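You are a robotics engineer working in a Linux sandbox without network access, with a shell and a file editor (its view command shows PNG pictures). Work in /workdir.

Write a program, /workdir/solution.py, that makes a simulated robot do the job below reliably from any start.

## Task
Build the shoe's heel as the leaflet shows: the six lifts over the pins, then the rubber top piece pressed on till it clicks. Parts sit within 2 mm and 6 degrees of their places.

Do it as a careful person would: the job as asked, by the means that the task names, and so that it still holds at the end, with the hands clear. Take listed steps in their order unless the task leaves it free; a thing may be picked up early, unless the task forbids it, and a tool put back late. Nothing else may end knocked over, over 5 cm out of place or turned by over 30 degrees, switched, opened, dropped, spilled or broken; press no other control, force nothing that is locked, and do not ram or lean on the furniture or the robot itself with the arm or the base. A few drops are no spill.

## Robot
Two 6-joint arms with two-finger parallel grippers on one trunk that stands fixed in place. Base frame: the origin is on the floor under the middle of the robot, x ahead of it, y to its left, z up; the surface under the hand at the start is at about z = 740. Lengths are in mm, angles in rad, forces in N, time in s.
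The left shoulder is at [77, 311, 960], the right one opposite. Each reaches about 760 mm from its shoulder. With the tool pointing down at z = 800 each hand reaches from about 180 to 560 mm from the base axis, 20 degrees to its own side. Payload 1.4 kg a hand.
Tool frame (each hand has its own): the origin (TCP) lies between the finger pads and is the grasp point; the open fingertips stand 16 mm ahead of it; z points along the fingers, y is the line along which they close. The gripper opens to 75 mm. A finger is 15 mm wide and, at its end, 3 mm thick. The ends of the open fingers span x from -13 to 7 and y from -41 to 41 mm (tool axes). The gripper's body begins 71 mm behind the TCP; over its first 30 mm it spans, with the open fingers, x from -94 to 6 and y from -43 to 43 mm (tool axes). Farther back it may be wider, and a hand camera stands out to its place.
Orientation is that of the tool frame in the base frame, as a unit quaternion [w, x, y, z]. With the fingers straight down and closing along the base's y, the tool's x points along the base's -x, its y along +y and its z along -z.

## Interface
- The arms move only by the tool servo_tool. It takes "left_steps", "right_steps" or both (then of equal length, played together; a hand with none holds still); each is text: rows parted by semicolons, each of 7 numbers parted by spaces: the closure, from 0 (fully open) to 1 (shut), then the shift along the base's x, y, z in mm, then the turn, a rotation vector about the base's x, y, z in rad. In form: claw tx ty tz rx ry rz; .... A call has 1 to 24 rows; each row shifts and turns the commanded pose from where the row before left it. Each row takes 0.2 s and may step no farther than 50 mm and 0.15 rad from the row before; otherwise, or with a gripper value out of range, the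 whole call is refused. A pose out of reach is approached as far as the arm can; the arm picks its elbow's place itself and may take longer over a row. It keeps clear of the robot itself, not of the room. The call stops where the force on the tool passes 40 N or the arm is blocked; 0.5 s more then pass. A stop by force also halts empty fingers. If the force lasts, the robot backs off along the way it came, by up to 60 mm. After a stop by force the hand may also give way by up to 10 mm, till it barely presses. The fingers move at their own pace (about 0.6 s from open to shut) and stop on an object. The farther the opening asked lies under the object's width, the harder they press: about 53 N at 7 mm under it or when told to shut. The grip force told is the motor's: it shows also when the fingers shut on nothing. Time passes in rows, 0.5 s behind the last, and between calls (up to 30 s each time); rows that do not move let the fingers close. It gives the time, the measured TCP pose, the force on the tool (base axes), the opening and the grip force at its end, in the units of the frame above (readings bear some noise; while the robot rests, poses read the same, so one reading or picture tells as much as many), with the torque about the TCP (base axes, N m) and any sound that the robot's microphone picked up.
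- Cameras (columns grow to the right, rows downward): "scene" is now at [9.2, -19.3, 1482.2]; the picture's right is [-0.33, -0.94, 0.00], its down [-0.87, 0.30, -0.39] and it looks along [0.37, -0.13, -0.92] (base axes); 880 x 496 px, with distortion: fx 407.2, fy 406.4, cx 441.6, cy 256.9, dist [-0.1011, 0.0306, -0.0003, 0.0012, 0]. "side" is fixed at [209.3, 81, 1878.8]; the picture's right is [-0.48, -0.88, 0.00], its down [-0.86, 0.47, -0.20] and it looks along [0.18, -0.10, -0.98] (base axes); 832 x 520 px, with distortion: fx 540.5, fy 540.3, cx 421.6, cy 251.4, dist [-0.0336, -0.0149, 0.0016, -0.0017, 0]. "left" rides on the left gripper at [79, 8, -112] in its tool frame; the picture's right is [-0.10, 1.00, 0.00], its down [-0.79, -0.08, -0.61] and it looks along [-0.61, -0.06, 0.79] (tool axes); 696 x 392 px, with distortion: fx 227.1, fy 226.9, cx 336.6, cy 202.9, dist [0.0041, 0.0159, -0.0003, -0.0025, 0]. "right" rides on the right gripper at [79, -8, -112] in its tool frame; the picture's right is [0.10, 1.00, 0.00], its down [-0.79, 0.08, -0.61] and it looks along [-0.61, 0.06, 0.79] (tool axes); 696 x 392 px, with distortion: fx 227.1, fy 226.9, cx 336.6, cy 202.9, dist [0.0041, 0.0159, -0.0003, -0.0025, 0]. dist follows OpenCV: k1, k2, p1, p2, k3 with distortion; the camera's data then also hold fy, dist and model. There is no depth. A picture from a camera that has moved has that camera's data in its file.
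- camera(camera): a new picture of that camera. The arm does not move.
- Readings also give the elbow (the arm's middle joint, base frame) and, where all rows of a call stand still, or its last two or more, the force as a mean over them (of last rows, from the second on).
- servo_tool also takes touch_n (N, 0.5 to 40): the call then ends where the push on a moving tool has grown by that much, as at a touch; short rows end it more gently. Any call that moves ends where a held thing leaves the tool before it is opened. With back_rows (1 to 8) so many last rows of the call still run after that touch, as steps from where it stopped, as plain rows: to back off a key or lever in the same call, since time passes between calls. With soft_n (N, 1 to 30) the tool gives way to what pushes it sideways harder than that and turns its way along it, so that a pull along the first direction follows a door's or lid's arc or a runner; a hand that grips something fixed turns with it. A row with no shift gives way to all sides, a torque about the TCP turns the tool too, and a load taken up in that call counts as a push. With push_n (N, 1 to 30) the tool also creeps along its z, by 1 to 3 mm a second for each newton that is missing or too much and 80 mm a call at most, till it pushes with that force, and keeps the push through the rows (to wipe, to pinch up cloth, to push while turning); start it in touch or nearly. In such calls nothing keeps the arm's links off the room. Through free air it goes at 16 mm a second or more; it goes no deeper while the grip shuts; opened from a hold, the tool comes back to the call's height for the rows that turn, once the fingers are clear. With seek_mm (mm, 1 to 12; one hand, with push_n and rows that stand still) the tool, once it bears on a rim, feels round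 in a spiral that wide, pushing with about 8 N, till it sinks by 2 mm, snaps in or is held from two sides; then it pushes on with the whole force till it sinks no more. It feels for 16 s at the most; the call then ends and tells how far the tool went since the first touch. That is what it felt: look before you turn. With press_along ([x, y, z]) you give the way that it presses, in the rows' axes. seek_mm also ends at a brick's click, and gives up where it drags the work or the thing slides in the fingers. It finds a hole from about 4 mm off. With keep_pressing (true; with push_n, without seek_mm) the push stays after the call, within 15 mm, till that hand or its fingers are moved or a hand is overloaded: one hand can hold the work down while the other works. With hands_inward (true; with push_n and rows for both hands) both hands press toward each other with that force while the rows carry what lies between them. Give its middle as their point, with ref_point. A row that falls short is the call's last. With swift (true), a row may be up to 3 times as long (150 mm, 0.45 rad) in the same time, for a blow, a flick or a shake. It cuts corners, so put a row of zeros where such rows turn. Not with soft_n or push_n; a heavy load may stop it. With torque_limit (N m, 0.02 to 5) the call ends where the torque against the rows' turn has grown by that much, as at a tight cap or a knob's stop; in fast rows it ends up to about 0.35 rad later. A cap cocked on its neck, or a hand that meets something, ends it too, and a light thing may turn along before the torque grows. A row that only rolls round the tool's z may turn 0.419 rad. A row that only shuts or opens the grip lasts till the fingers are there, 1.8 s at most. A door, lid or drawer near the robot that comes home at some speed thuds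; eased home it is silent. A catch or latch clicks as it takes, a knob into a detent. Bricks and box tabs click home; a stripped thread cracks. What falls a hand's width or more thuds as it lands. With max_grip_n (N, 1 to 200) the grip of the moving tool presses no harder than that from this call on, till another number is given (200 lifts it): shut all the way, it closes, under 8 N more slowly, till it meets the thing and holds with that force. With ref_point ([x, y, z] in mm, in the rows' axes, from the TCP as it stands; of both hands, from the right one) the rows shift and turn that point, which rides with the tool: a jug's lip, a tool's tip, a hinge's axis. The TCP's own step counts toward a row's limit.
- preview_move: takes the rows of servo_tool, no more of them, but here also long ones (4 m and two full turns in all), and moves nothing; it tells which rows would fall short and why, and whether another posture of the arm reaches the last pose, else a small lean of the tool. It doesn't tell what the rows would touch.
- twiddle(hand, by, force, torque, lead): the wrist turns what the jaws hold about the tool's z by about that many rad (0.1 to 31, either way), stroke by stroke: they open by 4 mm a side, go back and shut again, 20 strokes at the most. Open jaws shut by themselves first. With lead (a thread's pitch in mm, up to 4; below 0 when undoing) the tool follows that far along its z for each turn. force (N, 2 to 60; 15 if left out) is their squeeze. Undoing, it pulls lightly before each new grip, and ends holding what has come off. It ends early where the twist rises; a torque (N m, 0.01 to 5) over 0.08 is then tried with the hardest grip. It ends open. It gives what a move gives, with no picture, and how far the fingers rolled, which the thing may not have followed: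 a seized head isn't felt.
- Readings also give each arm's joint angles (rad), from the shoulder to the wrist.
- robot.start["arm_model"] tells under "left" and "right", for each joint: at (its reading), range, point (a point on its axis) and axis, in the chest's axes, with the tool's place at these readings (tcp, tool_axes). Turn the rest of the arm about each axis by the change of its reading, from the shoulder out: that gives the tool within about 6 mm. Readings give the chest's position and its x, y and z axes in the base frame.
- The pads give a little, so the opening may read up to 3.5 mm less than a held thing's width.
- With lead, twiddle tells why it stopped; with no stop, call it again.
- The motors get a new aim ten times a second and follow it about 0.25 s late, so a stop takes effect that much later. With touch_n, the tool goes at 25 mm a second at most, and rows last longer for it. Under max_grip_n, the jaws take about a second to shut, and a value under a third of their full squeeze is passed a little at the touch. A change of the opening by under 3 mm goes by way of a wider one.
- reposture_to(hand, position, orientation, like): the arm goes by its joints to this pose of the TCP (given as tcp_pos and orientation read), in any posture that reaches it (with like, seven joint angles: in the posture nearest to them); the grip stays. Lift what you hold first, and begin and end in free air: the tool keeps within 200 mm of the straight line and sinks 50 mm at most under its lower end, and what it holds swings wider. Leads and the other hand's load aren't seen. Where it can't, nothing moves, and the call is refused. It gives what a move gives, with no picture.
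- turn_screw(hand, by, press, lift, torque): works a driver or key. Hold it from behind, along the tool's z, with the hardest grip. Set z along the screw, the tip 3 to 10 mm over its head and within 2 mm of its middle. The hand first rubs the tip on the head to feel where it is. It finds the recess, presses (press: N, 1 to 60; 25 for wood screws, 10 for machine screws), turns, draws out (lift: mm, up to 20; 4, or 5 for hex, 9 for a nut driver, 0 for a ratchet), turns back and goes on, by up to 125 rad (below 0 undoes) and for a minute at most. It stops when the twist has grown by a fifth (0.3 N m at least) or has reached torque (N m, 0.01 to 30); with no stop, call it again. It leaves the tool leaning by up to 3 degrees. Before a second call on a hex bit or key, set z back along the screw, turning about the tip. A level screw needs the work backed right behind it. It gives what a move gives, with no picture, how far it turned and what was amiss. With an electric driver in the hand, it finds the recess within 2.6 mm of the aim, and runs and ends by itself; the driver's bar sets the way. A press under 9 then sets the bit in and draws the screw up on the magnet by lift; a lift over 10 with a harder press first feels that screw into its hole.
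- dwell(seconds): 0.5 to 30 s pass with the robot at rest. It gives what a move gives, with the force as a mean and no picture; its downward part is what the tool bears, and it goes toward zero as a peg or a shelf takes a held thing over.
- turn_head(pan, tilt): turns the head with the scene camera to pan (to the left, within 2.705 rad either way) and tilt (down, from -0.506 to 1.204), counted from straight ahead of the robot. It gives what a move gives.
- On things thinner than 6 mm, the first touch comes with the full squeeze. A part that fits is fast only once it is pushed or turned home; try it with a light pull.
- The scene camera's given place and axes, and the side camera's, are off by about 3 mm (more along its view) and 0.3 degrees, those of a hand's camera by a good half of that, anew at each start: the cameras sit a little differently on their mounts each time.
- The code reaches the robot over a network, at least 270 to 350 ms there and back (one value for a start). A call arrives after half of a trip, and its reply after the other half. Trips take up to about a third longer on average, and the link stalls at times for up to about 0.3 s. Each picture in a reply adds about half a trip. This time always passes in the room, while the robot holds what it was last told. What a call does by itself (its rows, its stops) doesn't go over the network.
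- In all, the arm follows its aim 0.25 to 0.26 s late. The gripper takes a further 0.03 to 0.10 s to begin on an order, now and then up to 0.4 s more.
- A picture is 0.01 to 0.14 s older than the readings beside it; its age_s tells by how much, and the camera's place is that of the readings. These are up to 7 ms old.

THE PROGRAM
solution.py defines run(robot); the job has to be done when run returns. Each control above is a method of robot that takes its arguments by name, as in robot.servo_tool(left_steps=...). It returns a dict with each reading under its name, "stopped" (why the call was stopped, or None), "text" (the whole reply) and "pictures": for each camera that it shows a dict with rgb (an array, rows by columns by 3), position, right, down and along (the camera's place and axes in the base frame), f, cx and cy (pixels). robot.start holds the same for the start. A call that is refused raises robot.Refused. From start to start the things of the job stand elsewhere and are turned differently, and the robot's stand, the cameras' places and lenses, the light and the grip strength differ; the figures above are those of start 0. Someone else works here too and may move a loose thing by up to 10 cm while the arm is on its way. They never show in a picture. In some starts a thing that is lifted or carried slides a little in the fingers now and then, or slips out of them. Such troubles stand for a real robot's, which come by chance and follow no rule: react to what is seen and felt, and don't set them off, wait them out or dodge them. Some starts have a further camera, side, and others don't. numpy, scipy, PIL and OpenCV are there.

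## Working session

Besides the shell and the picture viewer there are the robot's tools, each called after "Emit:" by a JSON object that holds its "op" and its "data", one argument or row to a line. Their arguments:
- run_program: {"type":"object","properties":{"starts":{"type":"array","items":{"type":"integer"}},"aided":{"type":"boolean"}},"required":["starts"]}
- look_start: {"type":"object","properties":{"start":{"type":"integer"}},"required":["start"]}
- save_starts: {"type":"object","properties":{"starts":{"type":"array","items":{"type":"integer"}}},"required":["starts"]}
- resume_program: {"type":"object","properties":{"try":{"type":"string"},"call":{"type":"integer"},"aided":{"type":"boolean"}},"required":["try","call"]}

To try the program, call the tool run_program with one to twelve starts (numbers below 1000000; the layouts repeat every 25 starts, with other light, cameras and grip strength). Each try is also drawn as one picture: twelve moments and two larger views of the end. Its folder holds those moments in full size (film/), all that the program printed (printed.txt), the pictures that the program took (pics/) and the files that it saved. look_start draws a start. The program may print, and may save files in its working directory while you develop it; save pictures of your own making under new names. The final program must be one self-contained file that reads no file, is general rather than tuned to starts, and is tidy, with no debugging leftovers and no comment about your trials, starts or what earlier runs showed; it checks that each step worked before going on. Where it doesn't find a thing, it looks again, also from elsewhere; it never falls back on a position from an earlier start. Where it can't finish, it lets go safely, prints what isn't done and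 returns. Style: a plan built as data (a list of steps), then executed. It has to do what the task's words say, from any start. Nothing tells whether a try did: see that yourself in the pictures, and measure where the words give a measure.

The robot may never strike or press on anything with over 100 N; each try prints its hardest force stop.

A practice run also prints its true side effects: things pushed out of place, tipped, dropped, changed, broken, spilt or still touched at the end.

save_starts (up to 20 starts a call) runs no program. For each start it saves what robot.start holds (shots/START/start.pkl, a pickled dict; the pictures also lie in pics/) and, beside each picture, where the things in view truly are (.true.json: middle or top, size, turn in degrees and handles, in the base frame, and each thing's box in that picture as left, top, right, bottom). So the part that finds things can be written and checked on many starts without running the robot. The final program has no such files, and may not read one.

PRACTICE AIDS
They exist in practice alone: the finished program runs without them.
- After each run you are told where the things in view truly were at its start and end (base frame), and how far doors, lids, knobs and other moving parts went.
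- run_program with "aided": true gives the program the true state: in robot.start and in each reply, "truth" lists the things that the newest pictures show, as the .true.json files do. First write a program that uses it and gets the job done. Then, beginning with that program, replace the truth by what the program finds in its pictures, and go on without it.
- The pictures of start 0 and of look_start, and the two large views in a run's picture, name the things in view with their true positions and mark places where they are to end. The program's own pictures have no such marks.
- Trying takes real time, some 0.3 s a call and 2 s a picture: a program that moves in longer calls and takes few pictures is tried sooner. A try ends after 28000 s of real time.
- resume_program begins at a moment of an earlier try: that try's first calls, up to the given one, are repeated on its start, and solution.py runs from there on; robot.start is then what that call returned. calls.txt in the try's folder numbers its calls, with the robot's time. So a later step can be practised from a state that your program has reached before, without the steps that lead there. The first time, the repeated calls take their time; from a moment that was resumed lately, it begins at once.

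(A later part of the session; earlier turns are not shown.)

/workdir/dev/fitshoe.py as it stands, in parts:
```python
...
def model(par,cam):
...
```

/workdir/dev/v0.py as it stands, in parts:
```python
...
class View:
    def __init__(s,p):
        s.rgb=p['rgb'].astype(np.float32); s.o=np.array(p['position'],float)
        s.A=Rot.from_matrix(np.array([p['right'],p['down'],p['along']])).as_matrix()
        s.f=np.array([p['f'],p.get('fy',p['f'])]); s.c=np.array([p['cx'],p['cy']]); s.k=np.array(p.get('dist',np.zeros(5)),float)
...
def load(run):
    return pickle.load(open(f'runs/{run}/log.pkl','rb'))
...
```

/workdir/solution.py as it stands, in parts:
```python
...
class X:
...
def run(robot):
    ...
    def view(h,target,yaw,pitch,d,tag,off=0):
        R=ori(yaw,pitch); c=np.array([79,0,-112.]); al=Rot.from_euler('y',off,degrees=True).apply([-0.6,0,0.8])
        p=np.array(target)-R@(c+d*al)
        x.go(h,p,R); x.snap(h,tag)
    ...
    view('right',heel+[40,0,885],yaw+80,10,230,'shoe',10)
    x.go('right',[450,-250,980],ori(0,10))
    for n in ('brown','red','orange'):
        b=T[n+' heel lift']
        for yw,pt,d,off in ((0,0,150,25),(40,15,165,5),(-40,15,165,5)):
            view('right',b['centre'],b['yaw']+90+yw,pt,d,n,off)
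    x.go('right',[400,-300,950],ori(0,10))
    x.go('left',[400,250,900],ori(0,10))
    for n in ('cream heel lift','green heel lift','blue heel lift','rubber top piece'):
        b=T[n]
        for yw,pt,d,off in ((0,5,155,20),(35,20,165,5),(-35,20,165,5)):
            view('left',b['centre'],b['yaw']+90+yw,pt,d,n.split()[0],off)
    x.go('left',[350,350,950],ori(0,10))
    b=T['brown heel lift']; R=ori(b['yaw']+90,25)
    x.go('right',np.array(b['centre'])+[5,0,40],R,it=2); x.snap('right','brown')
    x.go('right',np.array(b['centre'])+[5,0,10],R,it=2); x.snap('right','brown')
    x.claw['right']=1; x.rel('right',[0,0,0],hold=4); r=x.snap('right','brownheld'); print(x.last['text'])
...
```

```bash
cd /workdir; mkdir -p src; cat > src/1_vision.py <<'E'
"""Build a stacked shoe heel: six lifts over two pins, then the rubber top piece.

The head camera finds the shoe and the parts. The hand cameras fit edge models of them, so that
every grasp and every alignment is measured from the hand itself. The right arm reaches the pins;
the left arm lays the parts of its side on the mat for it.

Poses are 4 x 4 matrices in the base frame, in mm. The shoe's frame lies on the heel seat midway
between the pins, a part's frame on its underside midway between its holes; x points to the toe.
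"""
from collections import namedtuple

import cv2
import numpy as np
from scipy.interpolate import CubicSpline
from scipy.ndimage import gaussian_filter1d
from scipy.spatial import ConvexHull
from scipy.spatial.transform import Rotation

TABLE_Z = 740.0
BLOCK_Z = 758.0
SEAT_Z = 854.0
PIN_X = 12.0
PIN_HEIGHT = 42.0
LIFT_THICKNESS = 6.0


# ---------------------------------------------------------------- geometry

def pose_of(position=(0, 0, 0), roll=0.0, pitch=0.0, yaw=0.0):
    pose = np.eye(4)
    pose[:3, :3] = Rotation.from_euler("xyz", [roll, pitch, yaw], degrees=True).as_matrix()
    pose[:3, 3] = position
    return pose


def angles_of(pose):
    return Rotation.from_matrix(pose[:3, :3]).as_euler("xyz", degrees=True)


def inverse(pose):
    return np.linalg.inv(pose)


def transform(pose, points):
    return np.asarray(points, float) @ pose[:3, :3].T + pose[:3, 3]


def shifted(pose, shift):
    return pose_of(shift) @ pose


def nudged(pose, twist):
    """The pose moved by a shift and a rotation vector given in its own axes."""
    step = pose_of(twist[:3])
    step[:3, :3] = Rotation.from_rotvec(twist[3:]).as_matrix()
    return pose @ step


def twist_between(start, end):
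    step = inverse(start) @ end
    return np.r_[step[:3, 3], Rotation.from_matrix(step[:3, :3]).as_rotvec()]


def unit(vectors):
    return vectors / (np.linalg.norm(vectors, axis=-1, keepdims=True) + 1e-12)


def at_height(points, z):
    return np.c_[points[:, :2], np.full(len(points), z)]


# ---------------------------------------------------------------- pictures

class View:
    """A picture with its camera."""

    def __init__(self, picture):
        self.rgb = np.asarray(picture["rgb"], np.float32)
        self.eye = np.array(picture["position"], float)
        axes = np.array([picture["right"], picture["down"], picture["along"]])
        self.axes = Rotation.from_matrix(axes).as_matrix()
        self.focal = np.array([picture["f"], picture.get("fy", picture["f"])])
        self.centre = np.array([picture["cx"], picture["cy"]])
        self.lens = np.array(picture.get("dist", np.zeros(5)), float)
        self.cache = {}

    def project(self, points):
        local = (points - self.eye) @ self.axes.T
        depth = np.maximum(local[..., 2], 1.0)
        x, y = local[..., 0] / depth, local[..., 1] / depth
        k1, k2, p1, p2, k3 = self.lens
        r = x * x + y * y
        gain = 1 + r * (k1 + r * (k2 + r * k3))
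        bent = np.stack([x * gain + 2 * p1 * x * y + p2 * (r + 2 * x * x),
                         y * gain + p1 * (r + 2 * y * y) + 2 * p2 * x * y], -1)
        return bent * self.focal + self.centre

    def ray(self, pixel):
        matrix = np.array([[self.focal[0], 0, self.centre[0]], [0, self.focal[1], self.centre[1]], [0, 0, 1]])
        flat = cv2.undistortPoints(np.array(pixel, float).reshape(1, 1, 2), matrix, self.lens).ravel()
        return unit(np.r_[flat, 1] @ self.axes)

    def shows(self, pixels, border=4):
        size = np.array(self.rgb.shape[1::-1])
        return ((pixels > border) & (pixels < size - 1 - border)).all(-1)

    def sample(self, pixels):
        grid = pixels.astype(np.float32).reshape(len(pixels), -1, 2)
        colours = cv2.remap(self.rgb, grid, None, cv2.INTER_CUBIC, borderMode=cv2.BORDER_REPLICATE)
        return np.maximum(colours, 0).reshape(*pixels.shape[:-1], 3)

    def tint(self, colours):
        """Red, blue and brightness on a log scale, against the green mat in the same picture."""
        if "mat" not in self.cache:
            pixels = self.rgb[::3, ::3].reshape(-1, 3)
            greenness = np.log(pixels[:, 1] + 8) - np.log(pixels[:, [0, 2]] + 8).mean(1)
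            green = (greenness > 0.1) & (pixels[:, 1] > pixels.max(1) * 0.97) & (pixels[:, 1] > 45)
            self.cache["mat"] = np.median(pixels[green] if green.sum() > 100 else pixels, 0)
        level = np.log(colours + 8) - np.log(self.cache["mat"] + 8)
        return np.stack([level[..., 0] - level[..., 1], level[..., 2] - level[..., 1], level.mean(-1)], -1)

    def edge_map(self, direction):
        """How clearly each pixel lies on an edge whose normal has this one of twelve directions."""
        if "slopes" not in self.cache:
            smooth = cv2.GaussianBlur(self.rgb, (0, 0), 1.0)
            self.cache["slopes"] = np.gradient(smooth, axis=1), np.gradient(smooth, axis=0)
        if direction not in self.cache:
            dx, dy = self.cache["slopes"]
            c, s = np.cos(direction * np.pi / 12), np.sin(direction * np.pi / 12)
            across = np.linalg.norm(dx * np.float32(c) + dy * np.float32(s), axis=2)
            along = np.linalg.norm(dy * np.float32(c) - dx * np.float32(s), axis=2)
            clear = np.maximum(across - 1.5 * along, 0)
            self.cache[direction] = np.pad(clear / (clear + 6), SEARCH_LIMIT)
        return self.cache[direction]

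    def covered(self, pixels, bodies, margin):
        """Which pixels lie on, or within the margin of, any of these convex bodies."""
        hit = np.zeros(len(pixels), bool)
        for body in bodies:
            sides = ConvexHull(self.project(body)).equations
            hit |= (pixels @ sides[:, :2].T + sides[:, 2]).max(1) < margin
        return hit


# ---------------------------------------------------------------- models

class Part:
    """A D-shaped slab. The layer counts from the heel seat; each is a little smaller than the last."""

    FRONT = 29.0
    HOLE_RADIUS = 2.9

    def __init__(self, name, layer, tint, thickness=LIFT_THICKNESS, pierced=True):
        self.name, self.layer, self.tint = name, layer, np.array(tint)
        self.thickness, self.pierced = thickness, pierced
        self.width = 58.0 - 2.4 * layer
        self.back = self.FRONT - (60.0 - 1.7 * layer)
        self.seat = LIFT_THICKNESS * layer
        radius = self.width / 2
        hub = self.back + radius
        arc = np.linspace(np.pi / 2, 3 * np.pi / 2, 49)
        side = hub + (self.FRONT - hub) * np.linspace(0.08, 0.9, 10)
        front = radius * np.linspace(-0.92, 0.92, 30)
        self.rim = np.vstack([np.c_[hub + radius * np.cos(arc), radius * np.sin(arc)],
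                              np.c_[side, np.full(10, -radius)], np.c_[np.full(30, self.FRONT), front],
                              np.c_[side, np.full(10, radius)]])
        self.run = np.vstack([np.c_[-np.sin(arc), np.cos(arc)], np.tile([1, 0], (10, 1)),
                              np.tile([0, 1], (30, 1)), np.tile([-1, 0], (10, 1))])
        outline = np.vstack([self.rim[:49:4], [[self.FRONT, -radius], [self.FRONT, radius]]])
        self.body = np.vstack([at_height(outline, 0), at_height(outline, thickness)])
        self.face = np.array([[x, y, thickness] for x in (-6, 0, 6, 18) for y in (-12, -8, 8, 12)])

    def edges(self, view, pose):
        """Points, tangents and weights of the edges that this view shows, in the part's frame."""
        eye = transform(inverse(pose), view.eye)
        outward = np.c_[self.run[:, 1], -self.run[:, 0]]
        facing = ((eye[:2] - self.rim) * outward).sum(1) / np.linalg.norm(eye)
        apparent = facing * self.thickness * view.focal[0] / np.linalg.norm(eye)
        points = [at_height(self.rim, self.thickness), at_height(self.rim, 0)]
        tangents = [self.run, self.run]
        weights = [np.where(facing <= 0, 1.0, 0.15 * (apparent > 4)), 1.0 * (facing > 0)]
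        if self.pierced:
            ring = np.linspace(0, 2 * np.pi, 12, endpoint=False)
            for x in (-PIN_X, PIN_X):
                hole = np.c_[x + self.HOLE_RADIUS * np.cos(ring), self.HOLE_RADIUS * np.sin(ring)]
                points.append(at_height(hole, self.thickness))
                tangents.append(np.c_[-np.sin(ring), np.cos(ring)])
                weights.append(np.full(12, 0.7))
        return np.vstack(points), at_height(np.vstack(tangents), 0), np.concatenate(weights)


class Shoe:
    """The upturned shoe on its base plate, with the parts that are on it so far."""

    # The sole's rim from the left of the shank round the heel to the right of the shank.
    SOLE = np.array([
        [120, 40.69, 36.04], [100, 38.38, 29.45], [80, 35.77, 18.25], [60, 33.68, 7.13], [45, 32.59, 1.43],
        [30, 31.71, 0], [15, 31.07, 0], [0, 29.49, 0], [-11.13, 26.87, 0], [-21.03, 21.03, 0],
        [-28.35, 11.74, 0], [-30.91, 0, 0], [-28.35, -11.74, 0], [-21.03, -21.03, 0], [-11.13, -26.87, 0],
        [0, -29.52, 0], [15, -30.3, 0], [30, -29.15, 0], [45, -27.72, 1.43], [60, -25.94, 7.13],
        [80, -26.76, 18.25], [100, -30.24, 29.45], [120, -37.69, 36.04]])
    SOLE_THICKNESS = 3.6
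    PLATE_X, PLATE_Y, PLATE_Z, PLATE_ROUNDING = (-38.95, 221.05), 65.0, (-113.9, -105.2), 2.8
    PIN_RADIUS = 2.4

    def __init__(self):
        self.stack = []
        length = np.r_[0, np.cumsum(np.linalg.norm(np.diff(self.SOLE, axis=0), axis=1))]
        curve = CubicSpline(length, self.SOLE)
        steps = np.linspace(0, length[-1], 180)
        self.rim, self.run = curve(steps), unit(curve(steps, 1))
        upper = np.vstack([self.SOLE, [[190, 48, 40], [190, -48, 40]]])
        self.body = np.vstack([upper, upper * [1, 0.9, 1] - [0, 0, 50], [[0, 25, -105], [0, -25, -105]]])

    def edges(self, view, pose):
        """Points, tangents and weights of the edges that this view shows, in the shoe's frame."""
        eye = transform(inverse(pose), view.eye)
        stack = [transform(pose, part.body + [0, 0, part.seat]) for part in self.stack]
        groups = []
        for (points, tangents, weights), blockers in (
                (self.sole_edges(eye), stack),
                (self.plate_edges(eye), stack + [transform(pose, self.body)]),
                (self.pin_edges(eye), [])):
            hidden = view.covered(view.project(transform(pose, points)), blockers, 2.5)
            groups.append((points, tangents, weights * ~hidden))
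        return tuple(np.concatenate(column) for column in zip(*groups))

    def sole_edges(self, eye):
        outward = np.c_[self.run[:, 1], -self.run[:, 0], np.zeros(len(self.run))]
        facing = (unit(eye - self.rim) * outward).sum(1)
        lower = facing > 0
        points = self.rim - np.outer(lower, [0, 0, self.SOLE_THICKNESS])
        return points, self.run, 1.0 * ~(lower & (abs(self.rim[:, 1]) < 7))

    def plate_edges(self, eye):
        radius = self.PLATE_ROUNDING
        near, far, half = self.PLATE_X[0] + radius, self.PLATE_X[1] - radius, self.PLATE_Y - radius
        corners = np.array([[near, half, 0], [near, -half, 0], [far, -half, 0], [far, half, 0]])
        points, tangents = [], []
        for start, end in zip(corners, np.roll(corners, -1, 0)):
            run = unit(end - start)
            outward = np.array([run[1], -run[0], 0])
            height = self.PLATE_Z[0] + radius if (eye - start) @ outward > 0 else self.PLATE_Z[1] - radius
            axis = start + np.outer(np.linspace(0.04, 0.96, 36), end - start) + [0, 0, height]
            sideways = unit(np.cross(run, eye - axis))
            points.append(axis + radius * sideways * np.sign(sideways @ outward)[:, None])
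            tangents.append(np.tile(run, (36, 1)))
        return np.vstack(points), np.vstack(tangents), np.ones(144)

    def pin_edges(self, eye):
        heights = np.linspace(3, PIN_HEIGHT - 6, 12)
        sideways = unit(np.array([-eye[1], eye[0] + PIN_X, 0]))
        axis = np.c_[np.full(12, -PIN_X), np.zeros(12), heights]
        bare = heights > LIFT_THICKNESS * len(self.stack) + 2
        points = np.vstack([axis + self.PIN_RADIUS * sideways, axis - self.PIN_RADIUS * sideways])
        return points, np.tile([0, 0, 1.0], (24, 1)), 0.5 * np.r_[bare, bare]


# ---------------------------------------------------------------- fitting models to pictures

SEARCH_LIMIT = 80
Fit = namedtuple("Fit", "pose support")


def visible_edges(view, model, pose, blockers):
    """The model's edge points that can be seen: their places, pixels, normals there and weights."""
    points, tangents, weights = model.edges(view, pose)
    pixels = view.project(transform(pose, points))
    along = unit(view.project(transform(pose, points + 0.2 * tangents)) - pixels)
    keep = (weights > 0) & view.shows(pixels) & ~view.covered(pixels, blockers, 3.0)
    return points[keep], pixels[keep], along[keep, ::-1] * [1, -1], weights[keep]


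def nearest_edges(view, pixels, normals, reach):
    """Offset along each normal to a strong edge close by, and that edge's strength."""
    step = 0.25
    offsets = np.arange(-reach - 2, reach + 2 + step / 2, step)
    along = normals[:, ::-1] * [-1, 1]
    grid = (pixels[:, None, None] + offsets[None, :, None, None] * normals[:, None, None]
            + np.array([-1, 0, 1])[None, None, :, None] * along[:, None, None])
    profiles = view.sample(grid).mean(2)
    slope = np.linalg.norm(gaussian_filter1d(profiles, 0.6 / step, axis=1, order=1), axis=2) / step
    peak = (slope >= np.roll(slope, 1, 1)) & (slope > np.roll(slope, -1, 1)) & (abs(offsets) <= reach)
    merit = peak * np.sqrt(slope) * np.exp(-(offsets / reach) ** 2)
    best = np.clip(merit.argmax(1), 1, len(offsets) - 2)
    before, top, after = (slope[np.arange(len(best)), best + i] for i in (-1, 0, 1))
    fine = np.clip(0.5 * (before - after) / np.minimum(before - 2 * top + after, -1e-6), -1, 1)
    return offsets[best] + step * fine, top * peak.any(1)


def refine(view, model, guess, spread, blockers=(), reaches=(4, 3, 2, 1.5, 1.5)):
    """Fit the model's pose to the picture's edges. The spread (mm, degrees) tells how sure the guess is."""
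    stiffness = 0.5 / np.r_[spread[:3], np.radians(spread[3:])]
    pose, support = guess, 0.0
    for reach in reaches:
        points, pixels, normals, weights = visible_edges(view, model, pose, blockers)
        if len(points) < 20:
            return Fit(pose, 0.0)
        offsets, strength = nearest_edges(view, pixels, normals, reach)
        pull = np.stack([((view.project(transform(pose, points + 0.1 * axis)) - pixels) * normals).sum(1) / 0.1
                         for axis in np.eye(3)], 1)
        jacobian = np.c_[pull, np.cross(points, pull)]
        trust = strength ** 2 / (strength ** 2 + 25)
        drift, twist = twist_between(guess, pose), np.zeros(6)
        for scale in np.array([0.8, 0.5, 0.3, 0.2, 0.2]) * reach:
            weight = weights * trust / (1 + ((offsets - jacobian @ twist) / scale) ** 2)
            normal = jacobian.T @ (jacobian * weight[:, None]) + np.diag(stiffness ** 2)
            twist = np.linalg.solve(normal, jacobian.T @ (weight * offsets) - stiffness ** 2 * drift)
        pose = nudged(pose, twist)
        support = np.average(trust * np.exp(-((offsets - jacobian @ twist) / 0.6) ** 2), weights=weights)
    return Fit(pose, support)


def search(view, model, guesses, reach, spread, blockers=(), keep=4):
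    """Slide each guess over the picture by up to reach pixels, and refine the best matches."""
    matches = []
    for guess in guesses:
        _, pixels, normals, weights = visible_edges(view, model, guess, blockers)
        if len(pixels) < 20:
            continue
        directions = np.round(np.arctan2(normals[:, 1], normals[:, 0]) * 12 / np.pi).astype(int) % 12
        size = 2 * reach + 1
        score = np.zeros((size, size), np.float32)
        corners = np.round(pixels).astype(int) + SEARCH_LIMIT - reach
        for (x, y), direction, weight in zip(corners, directions, weights / weights.sum()):
            score += np.float32(weight) * view.edge_map(direction)[y:y + size, x:x + size]
        _, value, _, spot = cv2.minMaxLoc(score)
        matches.append((value, guess, np.array(spot) - reach))
    fits = [Fit(guesses[0], 0.0)]
    for _, guess, slide in sorted(matches, key=lambda match: -match[0])[:keep]:
        origin = guess[:3, 3]
        moved = view.eye + view.ray(view.project(origin) + slide) * np.linalg.norm(origin - view.eye)
        fits.append(refine(view, model, shifted(guess, moved - origin), spread, blockers))
    return max(fits, key=lambda fit: fit.support)


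def variations(view, pose, depths, turns, rolls=(0,), pitches=(0,)):
    """The pose moved along the line of sight and turned about its own axes."""
    sight = unit(pose[:3, 3] - view.eye)
    return [shifted(pose, depth * sight) @ pose_of(roll=roll, pitch=pitch, yaw=turn)
            for depth in depths for turn in turns for roll in rolls for pitch in pitches]


def tint_distance(tints, part):
    return np.linalg.norm((tints - part.tint) * [1, 1, 0.35], axis=-1)


def face_tint(view, part, pose):
    return view.tint(np.median(view.sample(view.project(transform(pose, part.face))), 0))


def survey_shoe(view, shoe):
    """Find the shoe in a picture from the head."""
    guesses = [pose_of((x, y, SEAT_Z), yaw=yaw)
               for x in (440, 540) for y in (-150, 0, 150) for yaw in range(-42, 43, 6)]
    rough = search(view, shoe, guesses, 60, (30, 30, 30, 0.5, 0.5, 10))
    sight = rough.pose[:3, 3] - view.eye
    level = pose_of(view.eye + sight * (SEAT_Z - view.eye[2]) / sight[2], yaw=angles_of(rough.pose)[2])
    return search(view, shoe, variations(view, level, (0,), range(-6, 7, 2)), 6, (30, 30, 2, 0.3, 0.3, 10))


def survey_part(view, part, blockers):
    """Find a loose part in a picture from the head: spots of its colour first, then its outline."""
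    height = (TABLE_Z + BLOCK_Z) / 2 + part.thickness
    x, y = np.meshgrid(np.arange(130, 760, 2.0), np.arange(-620, 620, 2.0), indexing="ij")
    places = np.stack([x, y, np.full_like(x, height)], -1)
    pixels = view.project(places)
    tints = view.tint(cv2.GaussianBlur(view.sample(pixels), (0, 0), 1.0))
    likeness = (np.exp(-(tint_distance(tints, part) / 0.13) ** 2) * view.shows(pixels)).astype(np.float32)
    spots = cv2.GaussianBlur(likeness, (0, 0), 5) - cv2.GaussianBlur(likeness, (0, 0), 15)
    fits = [Fit(np.eye(4), 0.0)]
    for _ in range(4):
        _, value, _, spot = cv2.minMaxLoc(spots)
        if value < 0.12:
            break
        cv2.circle(spots, spot, 20, 0, -1)
        middle = pose_of(places[spot[1], spot[0]])
        offset = pose_of((-(part.FRONT + part.back) / 2, 0, -part.thickness))
        guesses = [middle @ pose_of(yaw=yaw) @ offset for yaw in range(0, 360, 10)]
        fit = search(view, part, guesses, 6, (20, 20, 8, 1, 1, 20), blockers)
        mismatch = tint_distance(face_tint(view, part, fit.pose), part)
        fits.append(Fit(fit.pose, fit.support * np.exp(-(mismatch / 0.25) ** 2)))
    return max(fits, key=lambda fit: fit.support)


BROWN = Part("brown lift", 0, (0.52, -0.05, -0.39))
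CREAM = Part("cream lift", 1, (0.26, 0.00, 0.71))
RED = Part("red lift", 2, (1.13, 0.05, -0.17))
BLUE = Part("blue lift", 3, (-0.12, 0.57, -0.01))
GREEN = Part("green lift", 4, (-0.09, -0.14, -0.21))
ORANGE = Part("orange lift", 5, (0.75, -0.56, 0.12))
RUBBER = Part("rubber top piece", 6, (0.23, 0.14, -0.68), thickness=9.0, pierced=False)
PARTS = (BROWN, CREAM, RED, BLUE, GREEN, ORANGE, RUBBER)

E
cat > dev/t_survey.py <<'E'
exec(open('/workdir/src/1_vision.py').read())
import pickle, json, time
np.set_printoptions(precision=1,suppress=True,linewidth=170)
for i in (0,1,6,7,11,13,15,26,27,50,51,4,12):
    s=pickle.load(open(f'shots/{i}/start.pkl','rb')); v=View(s['pictures']['scene']); t0=time.time()
    T={t['name'].split()[0]:t for t in json.load(open(f'shots/{i}/pics/000_scene.true.json'))['things']}
    f=survey_shoe(v,Shoe()); t=T['upturned']; G=pose_of((*t['centre'][:2],SEAT_Z),yaw=t['yaw']+90)@pose_of((-91,0,0)); E=inverse(G)@f.pose
    print(i,'shoe %.2f'%f.support,E[:3,3],'%.1f'%angles_of(E)[2],end=' ')
    for p in PARTS:
        f=survey_part(v,p,[]); t=T[p.name.split()[0]]; G=pose_of((*t['centre'][:2],758),yaw=t['yaw']+90)@pose_of((-(29+p.back)/2,0,0)); E=inverse(G)@f.pose
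        print(p.name[:3],'%.2f %.0f,%.0f,%.0f'%(f.support,np.linalg.norm(E[:2,3]),E[2,3],angles_of(E)[2]),end=' ')
    print('%.1fs'%(time.time()-t0))
E
python3 dev/t_survey.py
```

```text
0 shoe 0.88 [ 4.6 -0.8  8.5] 0.0 bro 0.95 14,-7,1 cre 0.76 481,-16,-5 red 0.94 5,3,-0 blu 0.90 9,-3,-1 gre 0.91 7,-0,0 ora 0.79 24,-15,5 rub 0.80 14,-7,0 2.0s
1 shoe 0.93 [1.4 1.3 6.7] 0.2 bro 0.96 8,-7,-1 cre 0.89 457,-20,-25 red 0.93 1,3,-0 blu 0.95 4,-1,1 gre 0.93 5,-4,0 ora 0.82 21,-19,1 rub 0.84 8,-7,0 1.7s
6 shoe 0.89 [2.  5.8 6.3] 0.2 bro 0.97 7,-6,-0 cre 0.82 471,-19,-19 red 0.93 6,-4,-0 blu 0.92 7,1,-0 gre 0.91 7,-1,-0 ora 0.71 18,-18,-2 rub 0.78 12,-6,-1 1.7s
7 shoe 0.87 [ 1.2 -3.8  5.8] 0.2 bro 0.94 11,-8,-1 cre 0.87 470,-26,-15 red 0.88 6,-3,-1 blu 0.89 8,-10,1 gre 0.89 5,-3,0 ora 0.73 12,-5,7 rub 0.77 10,-13,-1 1.9s
11 shoe 0.89 [2.7 3.3 8.1] 0.3 bro 0.91 7,-3,0 cre 0.89 449,-16,-17 red 0.94 5,3,-0 blu 0.94 8,-1,1 gre 0.93 6,2,0 ora 0.83 19,-14,5 rub 0.82 12,-5,1 1.8s
13 shoe 0.91 [-0.1  4.5  3.7] 0.9 bro 0.96 6,-5,0 cre 0.87 454,-23,-9 red 0.95 5,-1,1 blu 0.91 6,-4,1 gre 0.91 5,1,1 ora 0.76 13,-13,8 rub 0.78 8,-8,1 1.8s
15 shoe 0.89 [-2.8  2.2  4.7] 0.6 bro 0.95 4,-10,-0 cre 0.85 459,-23,-4 red 0.92 3,-4,0 blu 0.88 4,-4,-0 gre 0.87 4,-5,-0 ora 0.73 4,-0,9 rub 0.83 9,-11,0 1.7s
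26 shoe 0.93 [ 3.7 -2.5  5.9] 0.1 bro 0.94 10,-8,0 cre 0.90 461,-24,-25 red 0.93 2,2,0 blu 0.92 7,-4,2 gre 0.93 6,-3,0 ora 0.79 22,-18,3 rub 0.83 8,-7,1 1.6s
27 shoe 0.89 [-4.1  2.2  5.9] 0.4 bro 0.94 2,-8,0 cre 0.85 472,-21,2 red 0.91 3,-2,0 blu 0.85 5,-8,-0 gre 0.88 6,-0,-0 ora 0.75 13,-18,4 rub 0.84 8,-11,1 1.7s
50 shoe 0.90 [-0.1  3.1  5.6] 0.2 bro 0.92 7,-9,0 cre 0.87 476,-22,-5 red 0.94 5,-1,-0 blu 0.89 5,-4,-1 gre 0.92 4,-3,0 ora 0.80 20,-22,4 rub 0.80 14,-14,0 1.9s
51 shoe 0.91 [-4.3  4.5  3.4] 0.3 bro 0.92 5,-13,0 cre 0.85 452,-22,-25 red 0.89 7,-4,-1 blu 0.92 8,-10,1 gre 0.92 6,-8,0 ora 0.78 14,-21,3 rub 0.81 9,-11,0 1.7s
4 shoe 0.89 [ 1. -2.  7.] -0.2 bro 0.25 1023,-19,-114 cre 0.88 465,-19,-18 red 0.00 538,-758,-31 blu 0.90 6,-5,1 gre 0.91 4,-1,0 ora 0.00 602,-758,-7 rub 0.78 9,-9,0 1.7s
12 shoe 0.68 [-1.6  3.1  3.2] 0.4 bro 0.90 6,-10,0 cre 0.90 458,-20,-13 red 0.00 533,-758,-14 blu 0.82 4,1,-3 gre 0.93 4,-1,1 ora 0.00 614,-758,10 rub 0.76 6,-8,0 1.8s
```

```bash
cd /workdir; python3 - <<'E'
s=open('src/1_vision.py').read()
s=s.replace("SEAT_Z = 854.0","SEAT_Z = 857.0")
s=s.replace("height = (TABLE_Z + BLOCK_Z) / 2 + part.thickness","height = BLOCK_Z + part.thickness")
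s=s.replace("""        fit = search(view, part, guesses, 6, (20, 20, 8, 1, 1, 20), blockers)
        mismatch = tint_distance(face_tint(view, part, fit.pose), part)
        fits.append(Fit(fit.pose, fit.support * np.exp(-(mismatch / 0.25) ** 2)))""","""        fit = search(view, part, guesses, 6, (20, 20, 0.2, 0.2, 0.2, 20), blockers)
        mismatch = tint_distance(face_tint(view, part, fit.pose), part)
        if view.shows(view.project(transform(fit.pose, part.body))).all():
            fits.append(Fit(fit.pose, fit.support * np.exp(-(mismatch / 0.25) ** 2)))""")
open('src/1_vision.py','w').write(s)
E
python3 dev/t_survey.py | cut -c1-200 | sed -n '1,4p;12,13p'
cat > src/2_motion.py <<'E'

# ---------------------------------------------------------------- the arms

FULL_OPENING = 75.0
FINGERTIP = np.array([-3.0, 0.0, 16.0])
HAND_DOWN = np.diag([-1.0, 1.0, -1.0, 1.0])


def leaning(lean, yaw=0.0, position=(0, 0, 0)):
    """A tool pose: fingers down, then leaning forward, then turned about the vertical."""
    return pose_of(position, pitch=-lean, yaw=yaw) @ HAND_DOWN


class Kinematics:
    """Tells whether an arm reaches a pose with room to spare in every joint."""

    JOINTS = [0, 1, 3, 4, 5, 6]

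    def __init__(self, model, chest):
        self.rest = np.array(model["at"])[self.JOINTS]
        self.limits = np.array(model["range"])[self.JOINTS] + [0.15, -0.15]
        self.limits[2, 0] = 0.8
        self.points = np.array(model["point"])[self.JOINTS] + chest
        self.axes = unit(np.array(model["axis"])[self.JOINTS])
        self.tool = pose_of(np.array(model["tcp"]) + chest)
        self.tool[:3, :3] = Rotation.from_matrix(np.array(model["tool_axes"]).T).as_matrix()

    def reaches(self, target):
        joints = np.clip(self.rest, *self.limits.T)
        for _ in range(40):
            chain, axes, points = np.eye(4), [], []
            turns = Rotation.from_rotvec(self.axes * (joints - self.rest)[:, None]).as_matrix()
            for axis, point, turn in zip(self.axes, self.points, turns):
                axes.append(chain[:3, :3] @ axis)
                points.append(transform(chain, point))
                chain = chain @ np.block([[turn, (point - turn @ point)[:, None]], [np.zeros(3), 1]])
            tool = chain @ self.tool
            error = motion_between(tool, target) * [1, 1, 1, 200, 200, 200]
            if np.linalg.norm(error) < 1:
                return True
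            jacobian = np.c_[np.cross(axes, tool[:3, 3] - points), 200 * np.array(axes)].T
            step = np.linalg.solve(jacobian.T @ jacobian + 25 * np.eye(6), jacobian.T @ error)
            joints = np.clip(joints + step / max(1, abs(step).max() / 0.4), *self.limits.T)
        return False


def motion_between(start, end):
    """The shift and the rotation vector, in the base's axes, that lead from one pose to another."""
    turn = Rotation.from_matrix(end[:3, :3] @ start[:3, :3].T).as_rotvec()
    return np.r_[end[:3, 3] - start[:3, 3], turn]


def moved(pose, motion):
    result = shifted(pose, motion[:3])
    result[:3, :3] = Rotation.from_rotvec(motion[3:]).as_matrix() @ pose[:3, :3]
    return result


class Arm:
    """One arm with its gripper and camera. Its aim is the commanded pose, which the tool trails."""

    def __init__(self, robot, side):
        self.robot, self.side = robot, side
        self.sign = 1 if side == "left" else -1
        self.reading = robot.start
        self.aim = self.tool
        self.closure = 0.0
        self.kinematics = Kinematics(robot.start["arm_model"][side], np.array(robot.start["chest position"]))

    @property
    def tool(self):
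        w, x, y, z = self.reading[self.side + "_orientation"]
        pose = pose_of(self.reading[self.side + "_tcp_pos"])
        pose[:3, :3] = Rotation.from_quat([x, y, z, w]).as_matrix()
        return pose

    @property
    def opening(self):
        return self.reading[self.side + "_gripper_width"]

    def play(self, motions, **options):
        """Play rows of shifts and turns. Returns why the arm stopped early, or None."""
        for first in range(0, len(motions), 24):
            batch = motions[first:first + 24]
            rows = "; ".join(" ".join(f"{value:.4f}" for value in (self.closure, *motion)) for motion in batch)
            self.reading = self.robot.servo_tool(**{self.side + "_steps": rows}, **options)
            if self.reading["stopped"]:
                self.aim = self.tool
                return self.reading["stopped"]
            for motion in batch:
                self.aim = moved(self.aim, motion)
        return None

    def go(self, *targets, pace=30.0, rest=0, **options):
        """Move the aim through these poses at the pace (mm a row), slowing down at the end."""
        motions, start = [], self.aim
        for target in targets:
            whole = motion_between(start, target)
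            count = int(max(np.linalg.norm(whole[:3]) / pace, np.linalg.norm(whole[3:]) / 0.1)) + 1
            motions += [whole / count] * count
            start = target
        last = motions.pop()
        return self.play(motions + [0.7 * last, 0.3 * last] + [np.zeros(6)] * rest, **options)

    def set_opening(self, opening, **options):
        self.closure = float(np.clip(1 - opening / FULL_OPENING, 0, 1))
        self.play([np.zeros(6)] * 3, **options)

    def look(self):
        return View(self.robot.camera(camera=self.side)["pictures"][self.side])

    def gripper(self):
        """The two fingers and the gripper's body as convex bodies."""
        half = self.opening / 2
        finger = np.array([[9, half - 1.5, 17], [-5, half - 1.5, 17], [9, half + 4, 17], [-50, half - 1.5, -55],
                           [9, half - 1.5, -72], [9, half + 27, -52], [9, half + 27, -72], [-90, half, -72]])
        body = np.array([[x, y, z] for x in (-94, 9) for y in (-66, 66) for z in (-100, -66)])
        return [transform(self.tool, points) for points in (finger, finger * [1, -1, 1], body)]

E
cat > dev/hook.py <<'E'

# ---- dev only
import pickle
np.set_printoptions(precision=2,suppress=True,linewidth=170)
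LOG=[]
def truth(r,name):
    for t in r.get('truth',[]):
        if t['name'].startswith(name): return t['centre'],t['yaw']+90,t['tilt']
def fmt(T): return '%s %s'%(T[:3,3],angles_of(T).round(1))
E
cat > dev/exp1.py <<'E'
def grip_pose(part,pose,lean,depth):
    return pose@leaning(lean,position=(9,0,-depth))@pose_of(-FINGERTIP)
def look(arm,tag):
    r=arm.robot.camera(camera=arm.side); LOG.append((tag,arm.side,r,arm.reading)); arm.r=r
    return View(r['pictures'][arm.side])
def spiral(rad,n,per=4.0,dz=0):
    k=np.arange(n+1); a=rad*(1-k/n); P=np.c_[a*np.cos(2*np.pi*k/per),a*np.sin(2*np.pi*k/per),0*k]
    D=np.diff(np.vstack([np.zeros(3),P]),axis=0)+[0,0,dz/(n+1)]; return [np.r_[d,0,0,0] for d in D]
def prep(robot,lean=24):
    R,Lf=Arm(robot,'right'),Arm(robot,'left')
    for a in (R,Lf): a.go(leaning(0,0,(260,a.sign*460,1020)))
    robot.turn_head(pan=0,tilt=0.98)
    v=View(robot.camera(camera='scene')['pictures']['scene']); shoe=Shoe(); S=survey_shoe(v,shoe).pose; part=BROWN
    P=survey_part(v,part,[]).pose
    R.go(shifted(grip_pose(part,P,lean,2),(0,0,120)),shifted(grip_pose(part,P,lean,2),(0,0,45)))
    for h in (15,0):
        v=look(R,'pick'); f=search(v,part,variations(v,P,(-20,-10,0,10,20),(-6,0,6)),40,(20,20,20,4,4,10),R.gripper()); P=f.pose; print('pick',f.support,fmt(P))
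        R.go(shifted(grip_pose(part,P,lean,2),(0,0,h)),pace=10)
    v=look(R,'pick'); f=refine(v,part,P,(20,20,20,4,4,10),R.gripper()); P=f.pose; print('pick',f.support,fmt(P),fmt(inverse(grip_pose(part,P,lean,2))@R.tool))
    H=inverse(R.tool)@P; R.set_opening(0); print(R.opening)
    R.go(shifted(R.aim,(0,0,60)),pace=15)
    v=look(R,'held'); f=search(v,part,[R.tool@H],8,(3,3,3,4,4,4)); print('held',f.support,fmt(inverse(H)@inverse(R.tool)@f.pose)); H=inverse(R.tool)@f.pose
    R.go(shifted(R.aim,(-40,0,110)),S@pose_of((-30,0,85))@inverse(H),S@pose_of((0,0,75))@inverse(H))
    v=look(R,'hover'); B=R.gripper()+[transform(R.tool@H,part.body)]
    f=search(v,shoe,variations(v,S,(-12,0,12),(-4,0,4),(-4,0,4),(-4,0,4)),40,(20,20,20,5,5,6),B); S=f.pose; print('shoe',f.support,fmt(S))
    return R,shoe,part,S,H
def measure(R,shoe,part,S,H,tag):
    v=look(R,tag); f=refine(v,part,R.tool@H,(3,3,3,4,4,4)); H=inverse(R.tool)@f.pose
    g=search(v,shoe,[S],8,(20,20,20,5,5,6),R.gripper()+[transform(f.pose,part.body)])
    print(tag,'sup %.2f %.2f'%(f.support,g.support),'rel',fmt(inverse(g.pose)@f.pose),'S',fmt(g.pose),'H',H[:3,3],truth(R.r,'brown'))
    return g.pose,H
def run(robot):
    R,shoe,part,S,H=prep(robot)
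    R.go(S@pose_of((0,0,56))@inverse(H),pace=10); S,H=measure(R,shoe,part,S,H,'hover')
    base=S@pose_of((0,0,56))@inverse(H); rng=np.random.default_rng(0)
    for name,extra in (('plain',[]),('rest',[np.zeros(6)]*10),('sp3',spiral(3,10)),('sp5',spiral(5,14)),('sp5slow',spiral(5,20,6)),('sp8',spiral(8,20,4))):
        E=[]
        for i in range(8):
            tgt=shifted(base,rng.uniform(-3,3,3)); R.play([motion_between(R.aim,tgt)]+extra); e=motion_between(R.aim,R.tool); E.append(np.r_[e[:3],np.degrees(e[3:])])
            if i in(3,7): S,H=measure(R,shoe,part,S,H,name)
        print(name,np.mean(E,0),np.std(E,0))
    pickle.dump(LOG,open('log.pkl','wb'))
E
cat src/1_vision.py src/2_motion.py dev/hook.py dev/exp1.py > solution.py
```

```text
0 shoe 0.90 [ 3.9 -0.9  6.7] 0.0 bro 0.94 9,-1,1 cre 0.52 487,4,-5 red 0.93 6,0,-0 blu 0.89 7,1,-1 gre 0.89 7,-1,0 ora 0.64 10,1,3 rub 0.79 9,-1,0 1.8s
1 shoe 0.94 [0.7 1.1 4.8] 0.2 bro 0.94 3,-1,-1 cre 0.65 464,3,-25 red 0.92 2,0,-0 blu 0.95 3,1,1 gre 0.93 3,-1,0 ora 0.64 6,1,3 rub 0.81 2,1,1 1.7s
6 shoe 0.90 [1.4 5.8 4.3] 0.2 bro 0.90 7,2,-0 cre 0.59 478,4,-18 red 0.93 6,-1,-0 blu 0.92 7,1,-0 gre 0.91 7,-1,-1 ora 0.64 8,1,8 rub 0.76 9,-1,-1 1.7s
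7 shoe 0.88 [ 0.6 -3.7  3.9] 0.2 bro 0.83 3,2,-0 cre 0.59 478,1,-14 red 0.88 4,-0,-1 blu 0.84 5,-1,1 gre 0.89 5,-1,0 ora 0.72 9,0,7 rub 0.69 5,-0,-0 1.9s
4 shoe 0.91 [-0.1 -2.   5.8] -0.2 bro 0.25 1000,2,136 cre 0.65 471,2,-17 red 0.00 538,-758,-31 blu 0.89 4,-1,1 gre 0.90 3,0,0 ora 0.00 602,-758,-7 rub 0.75 4,-1,0 1.6s
12 shoe 0.69 [-2.5  3.7  2.3] 0.3 bro 0.88 1,-3,0 cre 0.67 465,1,-12 red 0.00 533,-758,-14 blu 0.86 4,0,-1 gre 0.92 4,0,1 ora 0.00 614,-758,10 rub 0.75 4,-2,1 1.8s
```

Emit:
{"op": "run_program", "data": {
  "starts": [0],
  "aided": true
}}

```text
start 0: the program ran to its end; ended at 208 s after 77 calls; force stops 0; side effects: heel lift1 is still touched; picture: runs/007_start0/film.png
truly, at the start (base frame, mm): upturned shoe middle [575.0, -56.0, 820.0], turned -99.0 degrees; brown heel lift middle [524.0, -373.0, 761.0], turned -97.0 degrees; cream heel lift middle [458.0, 256.0, 761.0], turned -95.0 degrees; red heel lift middle [461.0, -261.0, 761.0], turned -90.0 degrees; blue heel lift middle [563.0, 177.0, 761.0], turned -88.0 degrees; green heel lift middle [472.0, 166.0, 761.0], turned -73.0 degrees; orange heel lift middle [552.0, -286.0, 761.0], turned -114.0 degrees; rubber top piece middle [553.0, 268.0, 762.0], turned -83.0 degrees; heel lift board middle [492.0, -317.0, 749.0], turned -105.0 degrees; cream tray middle [383.0, 735.0, 757.0], turned -90.0 degrees; heel lift board middle [508.0, 216.0, 749.0], turned -83.0 degrees
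truly, at the end (base frame, mm): upturned shoe middle [575.0, -56.0, 820.0], turned -99.0 degrees; brown heel lift middle [486.0, -42.0, 917.0], turned -99.0 degrees; cream heel lift middle [458.0, 256.0, 761.0], turned -95.0 degrees; red heel lift middle [461.0, -261.0, 761.0], turned -90.0 degrees; blue heel lift middle [563.0, 177.0, 761.0], turned -88.0 degrees; green heel lift middle [472.0, 166.0, 761.0], turned -73.0 degrees; orange heel lift middle [552.0, -286.0, 761.0], turned -114.0 degrees; rubber top piece middle [553.0, 268.0, 762.0], turned -83.0 degrees; heel lift board middle [508.0, 216.0, 749.0], turned -83.0 degrees; heel lift board middle [492.0, -317.0, 749.0], turned -105.0 degrees; heel leaflet middle [735.0, 265.0, 873.0], turned -89.0 degrees; cream tray middle [383.0, 735.0, 757.0], turned -90.0 degrees
8.5]
hover sup 0.81 0.89 rel [ 1.37  2.64 53.37] [-0.4  0.1 -0.3] S [487.33 -35.6  860.5 ] [ 3.9  0.6 -8.3] H [ 8.48  0.35 13.37] ([484.0, -39.0, 916.0], -9.0, 0)
plain sup 0.81 0.87 rel [ 2.12  1.53 54.51] [-0.   0.  -0.2] S [487.03 -34.99 860.17] [ 3.9  0.5 -8.3] H [ 8.45  0.65 13.38] ([485.0, -40.0, 917.0], -9.0, 0)
plain sup 0.83 0.76 rel [-2.27 -2.46 51.21] [-0.3 -0.5 -0.3] S [487.57 -33.57 861.81] [ 3.8  1.6 -8. ] H [ 7.81  0.69 13.39] ([482.0, -44.0, 914.0], -9.0, 0)
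plain [ 0.71  0.13 -2.49 -0.26  0.13 -0.01] [1.03 1.1  2.02 0.12 0.24 0.12]
rest sup 0.82 0.89 rel [ 1.67 -1.01 50.3 ] [-0.3  0.6 -0.2] S [487.13 -34.82 860.86] [ 3.9  0.4 -8.2] H [ 7.93  0.89 13.37] ([484.0, -43.0, 912.0], -9.0, 0)
rest sup 0.82 0.89 rel [ 2.48  0.13 58.72] [ 0.2  0.2 -0.1] S [487.66 -35.02 860.68] [ 3.9  0.5 -8.3] H [ 7.92  1.04 13.18] ([485.0, -42.0, 921.0], -9.0, 0)
rest [-0.12  0.09 -1.95 -0.12  0.05 -0.01] [0.86 0.69 2.53 0.19 0.34 0.07]
sp3 sup 0.81 0.87 rel [ 2.43 -0.95 51.72] [-0.1  0.5 -0. ] S [487.48 -35.48 860.6 ] [ 3.9  0.4 -8.3] H [ 8.34  0.78 13.34] ([485.0, -43.0, 914.0], -9.0, 0)
sp3 sup 0.81 0.78 rel [-3.44  0.45 56.37] [ 0.2 -0.6 -0.2] S [488.17 -34.37 861.5 ] [ 3.8  1.7 -8.1] H [ 8.07  0.73 13.63] ([482.0, -41.0, 919.0], -9.0, 0)
sp3 [ 0.01  0.24 -1.54 -0.11  0.08  0.1 ] [0.37 0.39 0.68 0.08 0.07 0.03]
sp5 sup 0.83 0.79 rel [-1.39 -0.37 55.89] [ 0.2 -0.5 -0.1] S [487.87 -34.04 861.58] [ 3.8  1.6 -8.1] H [ 8.25  0.88 13.59] ([484.0, -42.0, 919.0], -9.0, 0)
sp5 sup 0.82 0.78 rel [ 0.09  3.06 58.44] [ 0.4 -0.5 -0.2] S [488.29 -34.21 861.41] [ 3.8  1.5 -8.2] H [ 8.4   1.24 13.39] ([485.0, -39.0, 921.0], -9.0, 0)
sp5 [-0.07  0.6  -0.83  0.02 -0.01  0.18] [0.3  0.5  0.88 0.11 0.09 0.05]
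sp5slow sup 0.82 0.79 rel [-0.54 -2.13 57.83] [ 0.3 -0.5 -0.2] S [488.42 -34.44 861.65] [ 3.8  1.6 -8.2] H [ 8.04  0.64 13.59] ([484.0, -44.0, 921.0], -9.0, 0)
sp5slow sup 0.83 0.77 rel [-3.53 -1.32 48.85] [ 0.2 -0.3 -0.4] S [488.52 -35.2  861.81] [ 3.8  1.8 -8.2] H [ 7.96  0.83 13.7 ] ([481.0, -43.0, 912.0], -9.0, 1)
sp5slow [ 0.66 -1.   -1.55 -0.05  0.11  0.12] [0.51 0.98 1.24 0.07 0.2  0.08]
sp8 sup 0.81 0.78 rel [-1.34 -2.3  54.32] [ 0.3 -0.2 -0.3] S [488.21 -34.98 861.92] [ 3.8  1.6 -8.1] H [ 7.69  0.02 13.17] ([483.0, -44.0, 917.0], -9.0, 1)
sp8 sup 0.82 0.80 rel [ 1.35 -0.03 54.31] [ 0.5 -0.4 -0.3] S [488.34 -34.4  861.41] [ 3.8  1.5 -8.2] H [ 8.13  0.83 13.74] ([486.0, -42.0, 917.0], -9.0, 1)
sp8 [ 1.47 -1.77 -0.64  0.02  0.04  0.18] [0.44 0.37 1.08 0.09 0.13 0.05]
```

```bash
cd /workdir
cat > dev/dv.py <<'E'
exec(open('/workdir/src/1_vision.py').read()); exec(open('/workdir/src/2_motion.py').read())
import pickle, json, time, sys
sys.path.insert(0,'/workdir/dev'); from mont import grid
np.set_printoptions(precision=2,suppress=True,linewidth=170)
def fmt(T): return '%s %s'%(T[:3,3],angles_of(T).round(1))
def fake(side,reading):
    a=Arm.__new__(Arm); a.side=side; a.reading=reading; return a
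def overlay(v,items,crop=None,sc=3,flip=True,reach=2):
    sets=[]
    for model,pose,B in items:
        P,px,n,w=visible_edges(v,model,pose,B); o,s=nearest_edges(v,px,n,reach); sets.append((px,o,s))
    if crop is None:
        al=np.vstack([s[0] for s in sets]); crop=(*np.maximum(al.min(0)-10,0).astype(int),*(al.max(0)+10).astype(int))
    im=cv2.resize((255*(v.rgb[crop[1]:crop[3],crop[0]:crop[2],::-1]/255)**0.8).astype(np.uint8),None,fx=sc,fy=sc,interpolation=cv2.INTER_CUBIC)
    for px,o,s in sets:
        for p,a,b in zip(px,o,s):
            q=(p-crop[:2]+.5)*sc-.5; cv2.circle(im,(int(round(q[0])),int(round(q[1]))),1,(255,255,0) if abs(a)<0.4 and b>2 else (0,255,255) if abs(a)<0.8 and b>2 else (0,0,255),-1)
    return np.ascontiguousarray(im[::-1,::-1]) if flip else im
E
cat > tmp/m.py <<'E'
exec(open('dev/dv.py').read())
L=pickle.load(open('runs/007_start0/log.pkl','rb')); shoe=Shoe(); l=[]
for k,S in ((6,pose_of((487,-35,860.2),3.9,.5,-8.3)),(7,pose_of((487.5,-33.6,861.8),3.8,1.6,-8))):
    tag,side,r,rd=L[k]; v=View(r['pictures'][side]); a=fake(side,rd)
    P=S@pose_of((2.1,1.5,54.5) if k==6 else (-2.3,-2.5,51.2)); f=search(v,BROWN,[P],5,(3,3,3,4,4,4)); B=a.gripper()+[transform(f.pose,BROWN.body)]
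    g=refine(v,shoe,S,(20,20,20,5,5,6),B); print(g.support,fmt(g.pose))
    l.append(overlay(v,[(BROWN,f.pose,[]),(shoe,g.pose,B)],(250,0,420,250),3.4))
s=pickle.load(open('shots/0/start.pkl','rb')); v=View(s['pictures']['scene']); f=survey_part(v,CREAM,[]); print(fmt(f.pose),v.project(f.pose[:3,3]))
g=search(v,CREAM,[pose_of((458,256,758),yaw=-5)],6,(20,20,.2,.2,.2,20)); print(g.support,face_tint(v,CREAM,g.pose))
l.append(overlay(v,[(CREAM,g.pose,[])],sc=6,flip=False))
cv2.imwrite('tmp/a.png',grid(l,3))
E
python3 tmp/m.py
```

```text
0.8717340149449629 [487.03 -34.99 860.17] [ 3.9  0.5 -8.3]
0.7633004603366881 [487.57 -33.57 861.81] [ 3.8  1.6 -8. ]
[463.44 254.87 761.9 ] [-0.1  0.1 -4.6] [238.11 243.3 ]
0.5963997713722697 [0.17 0.   0.7 ]
```

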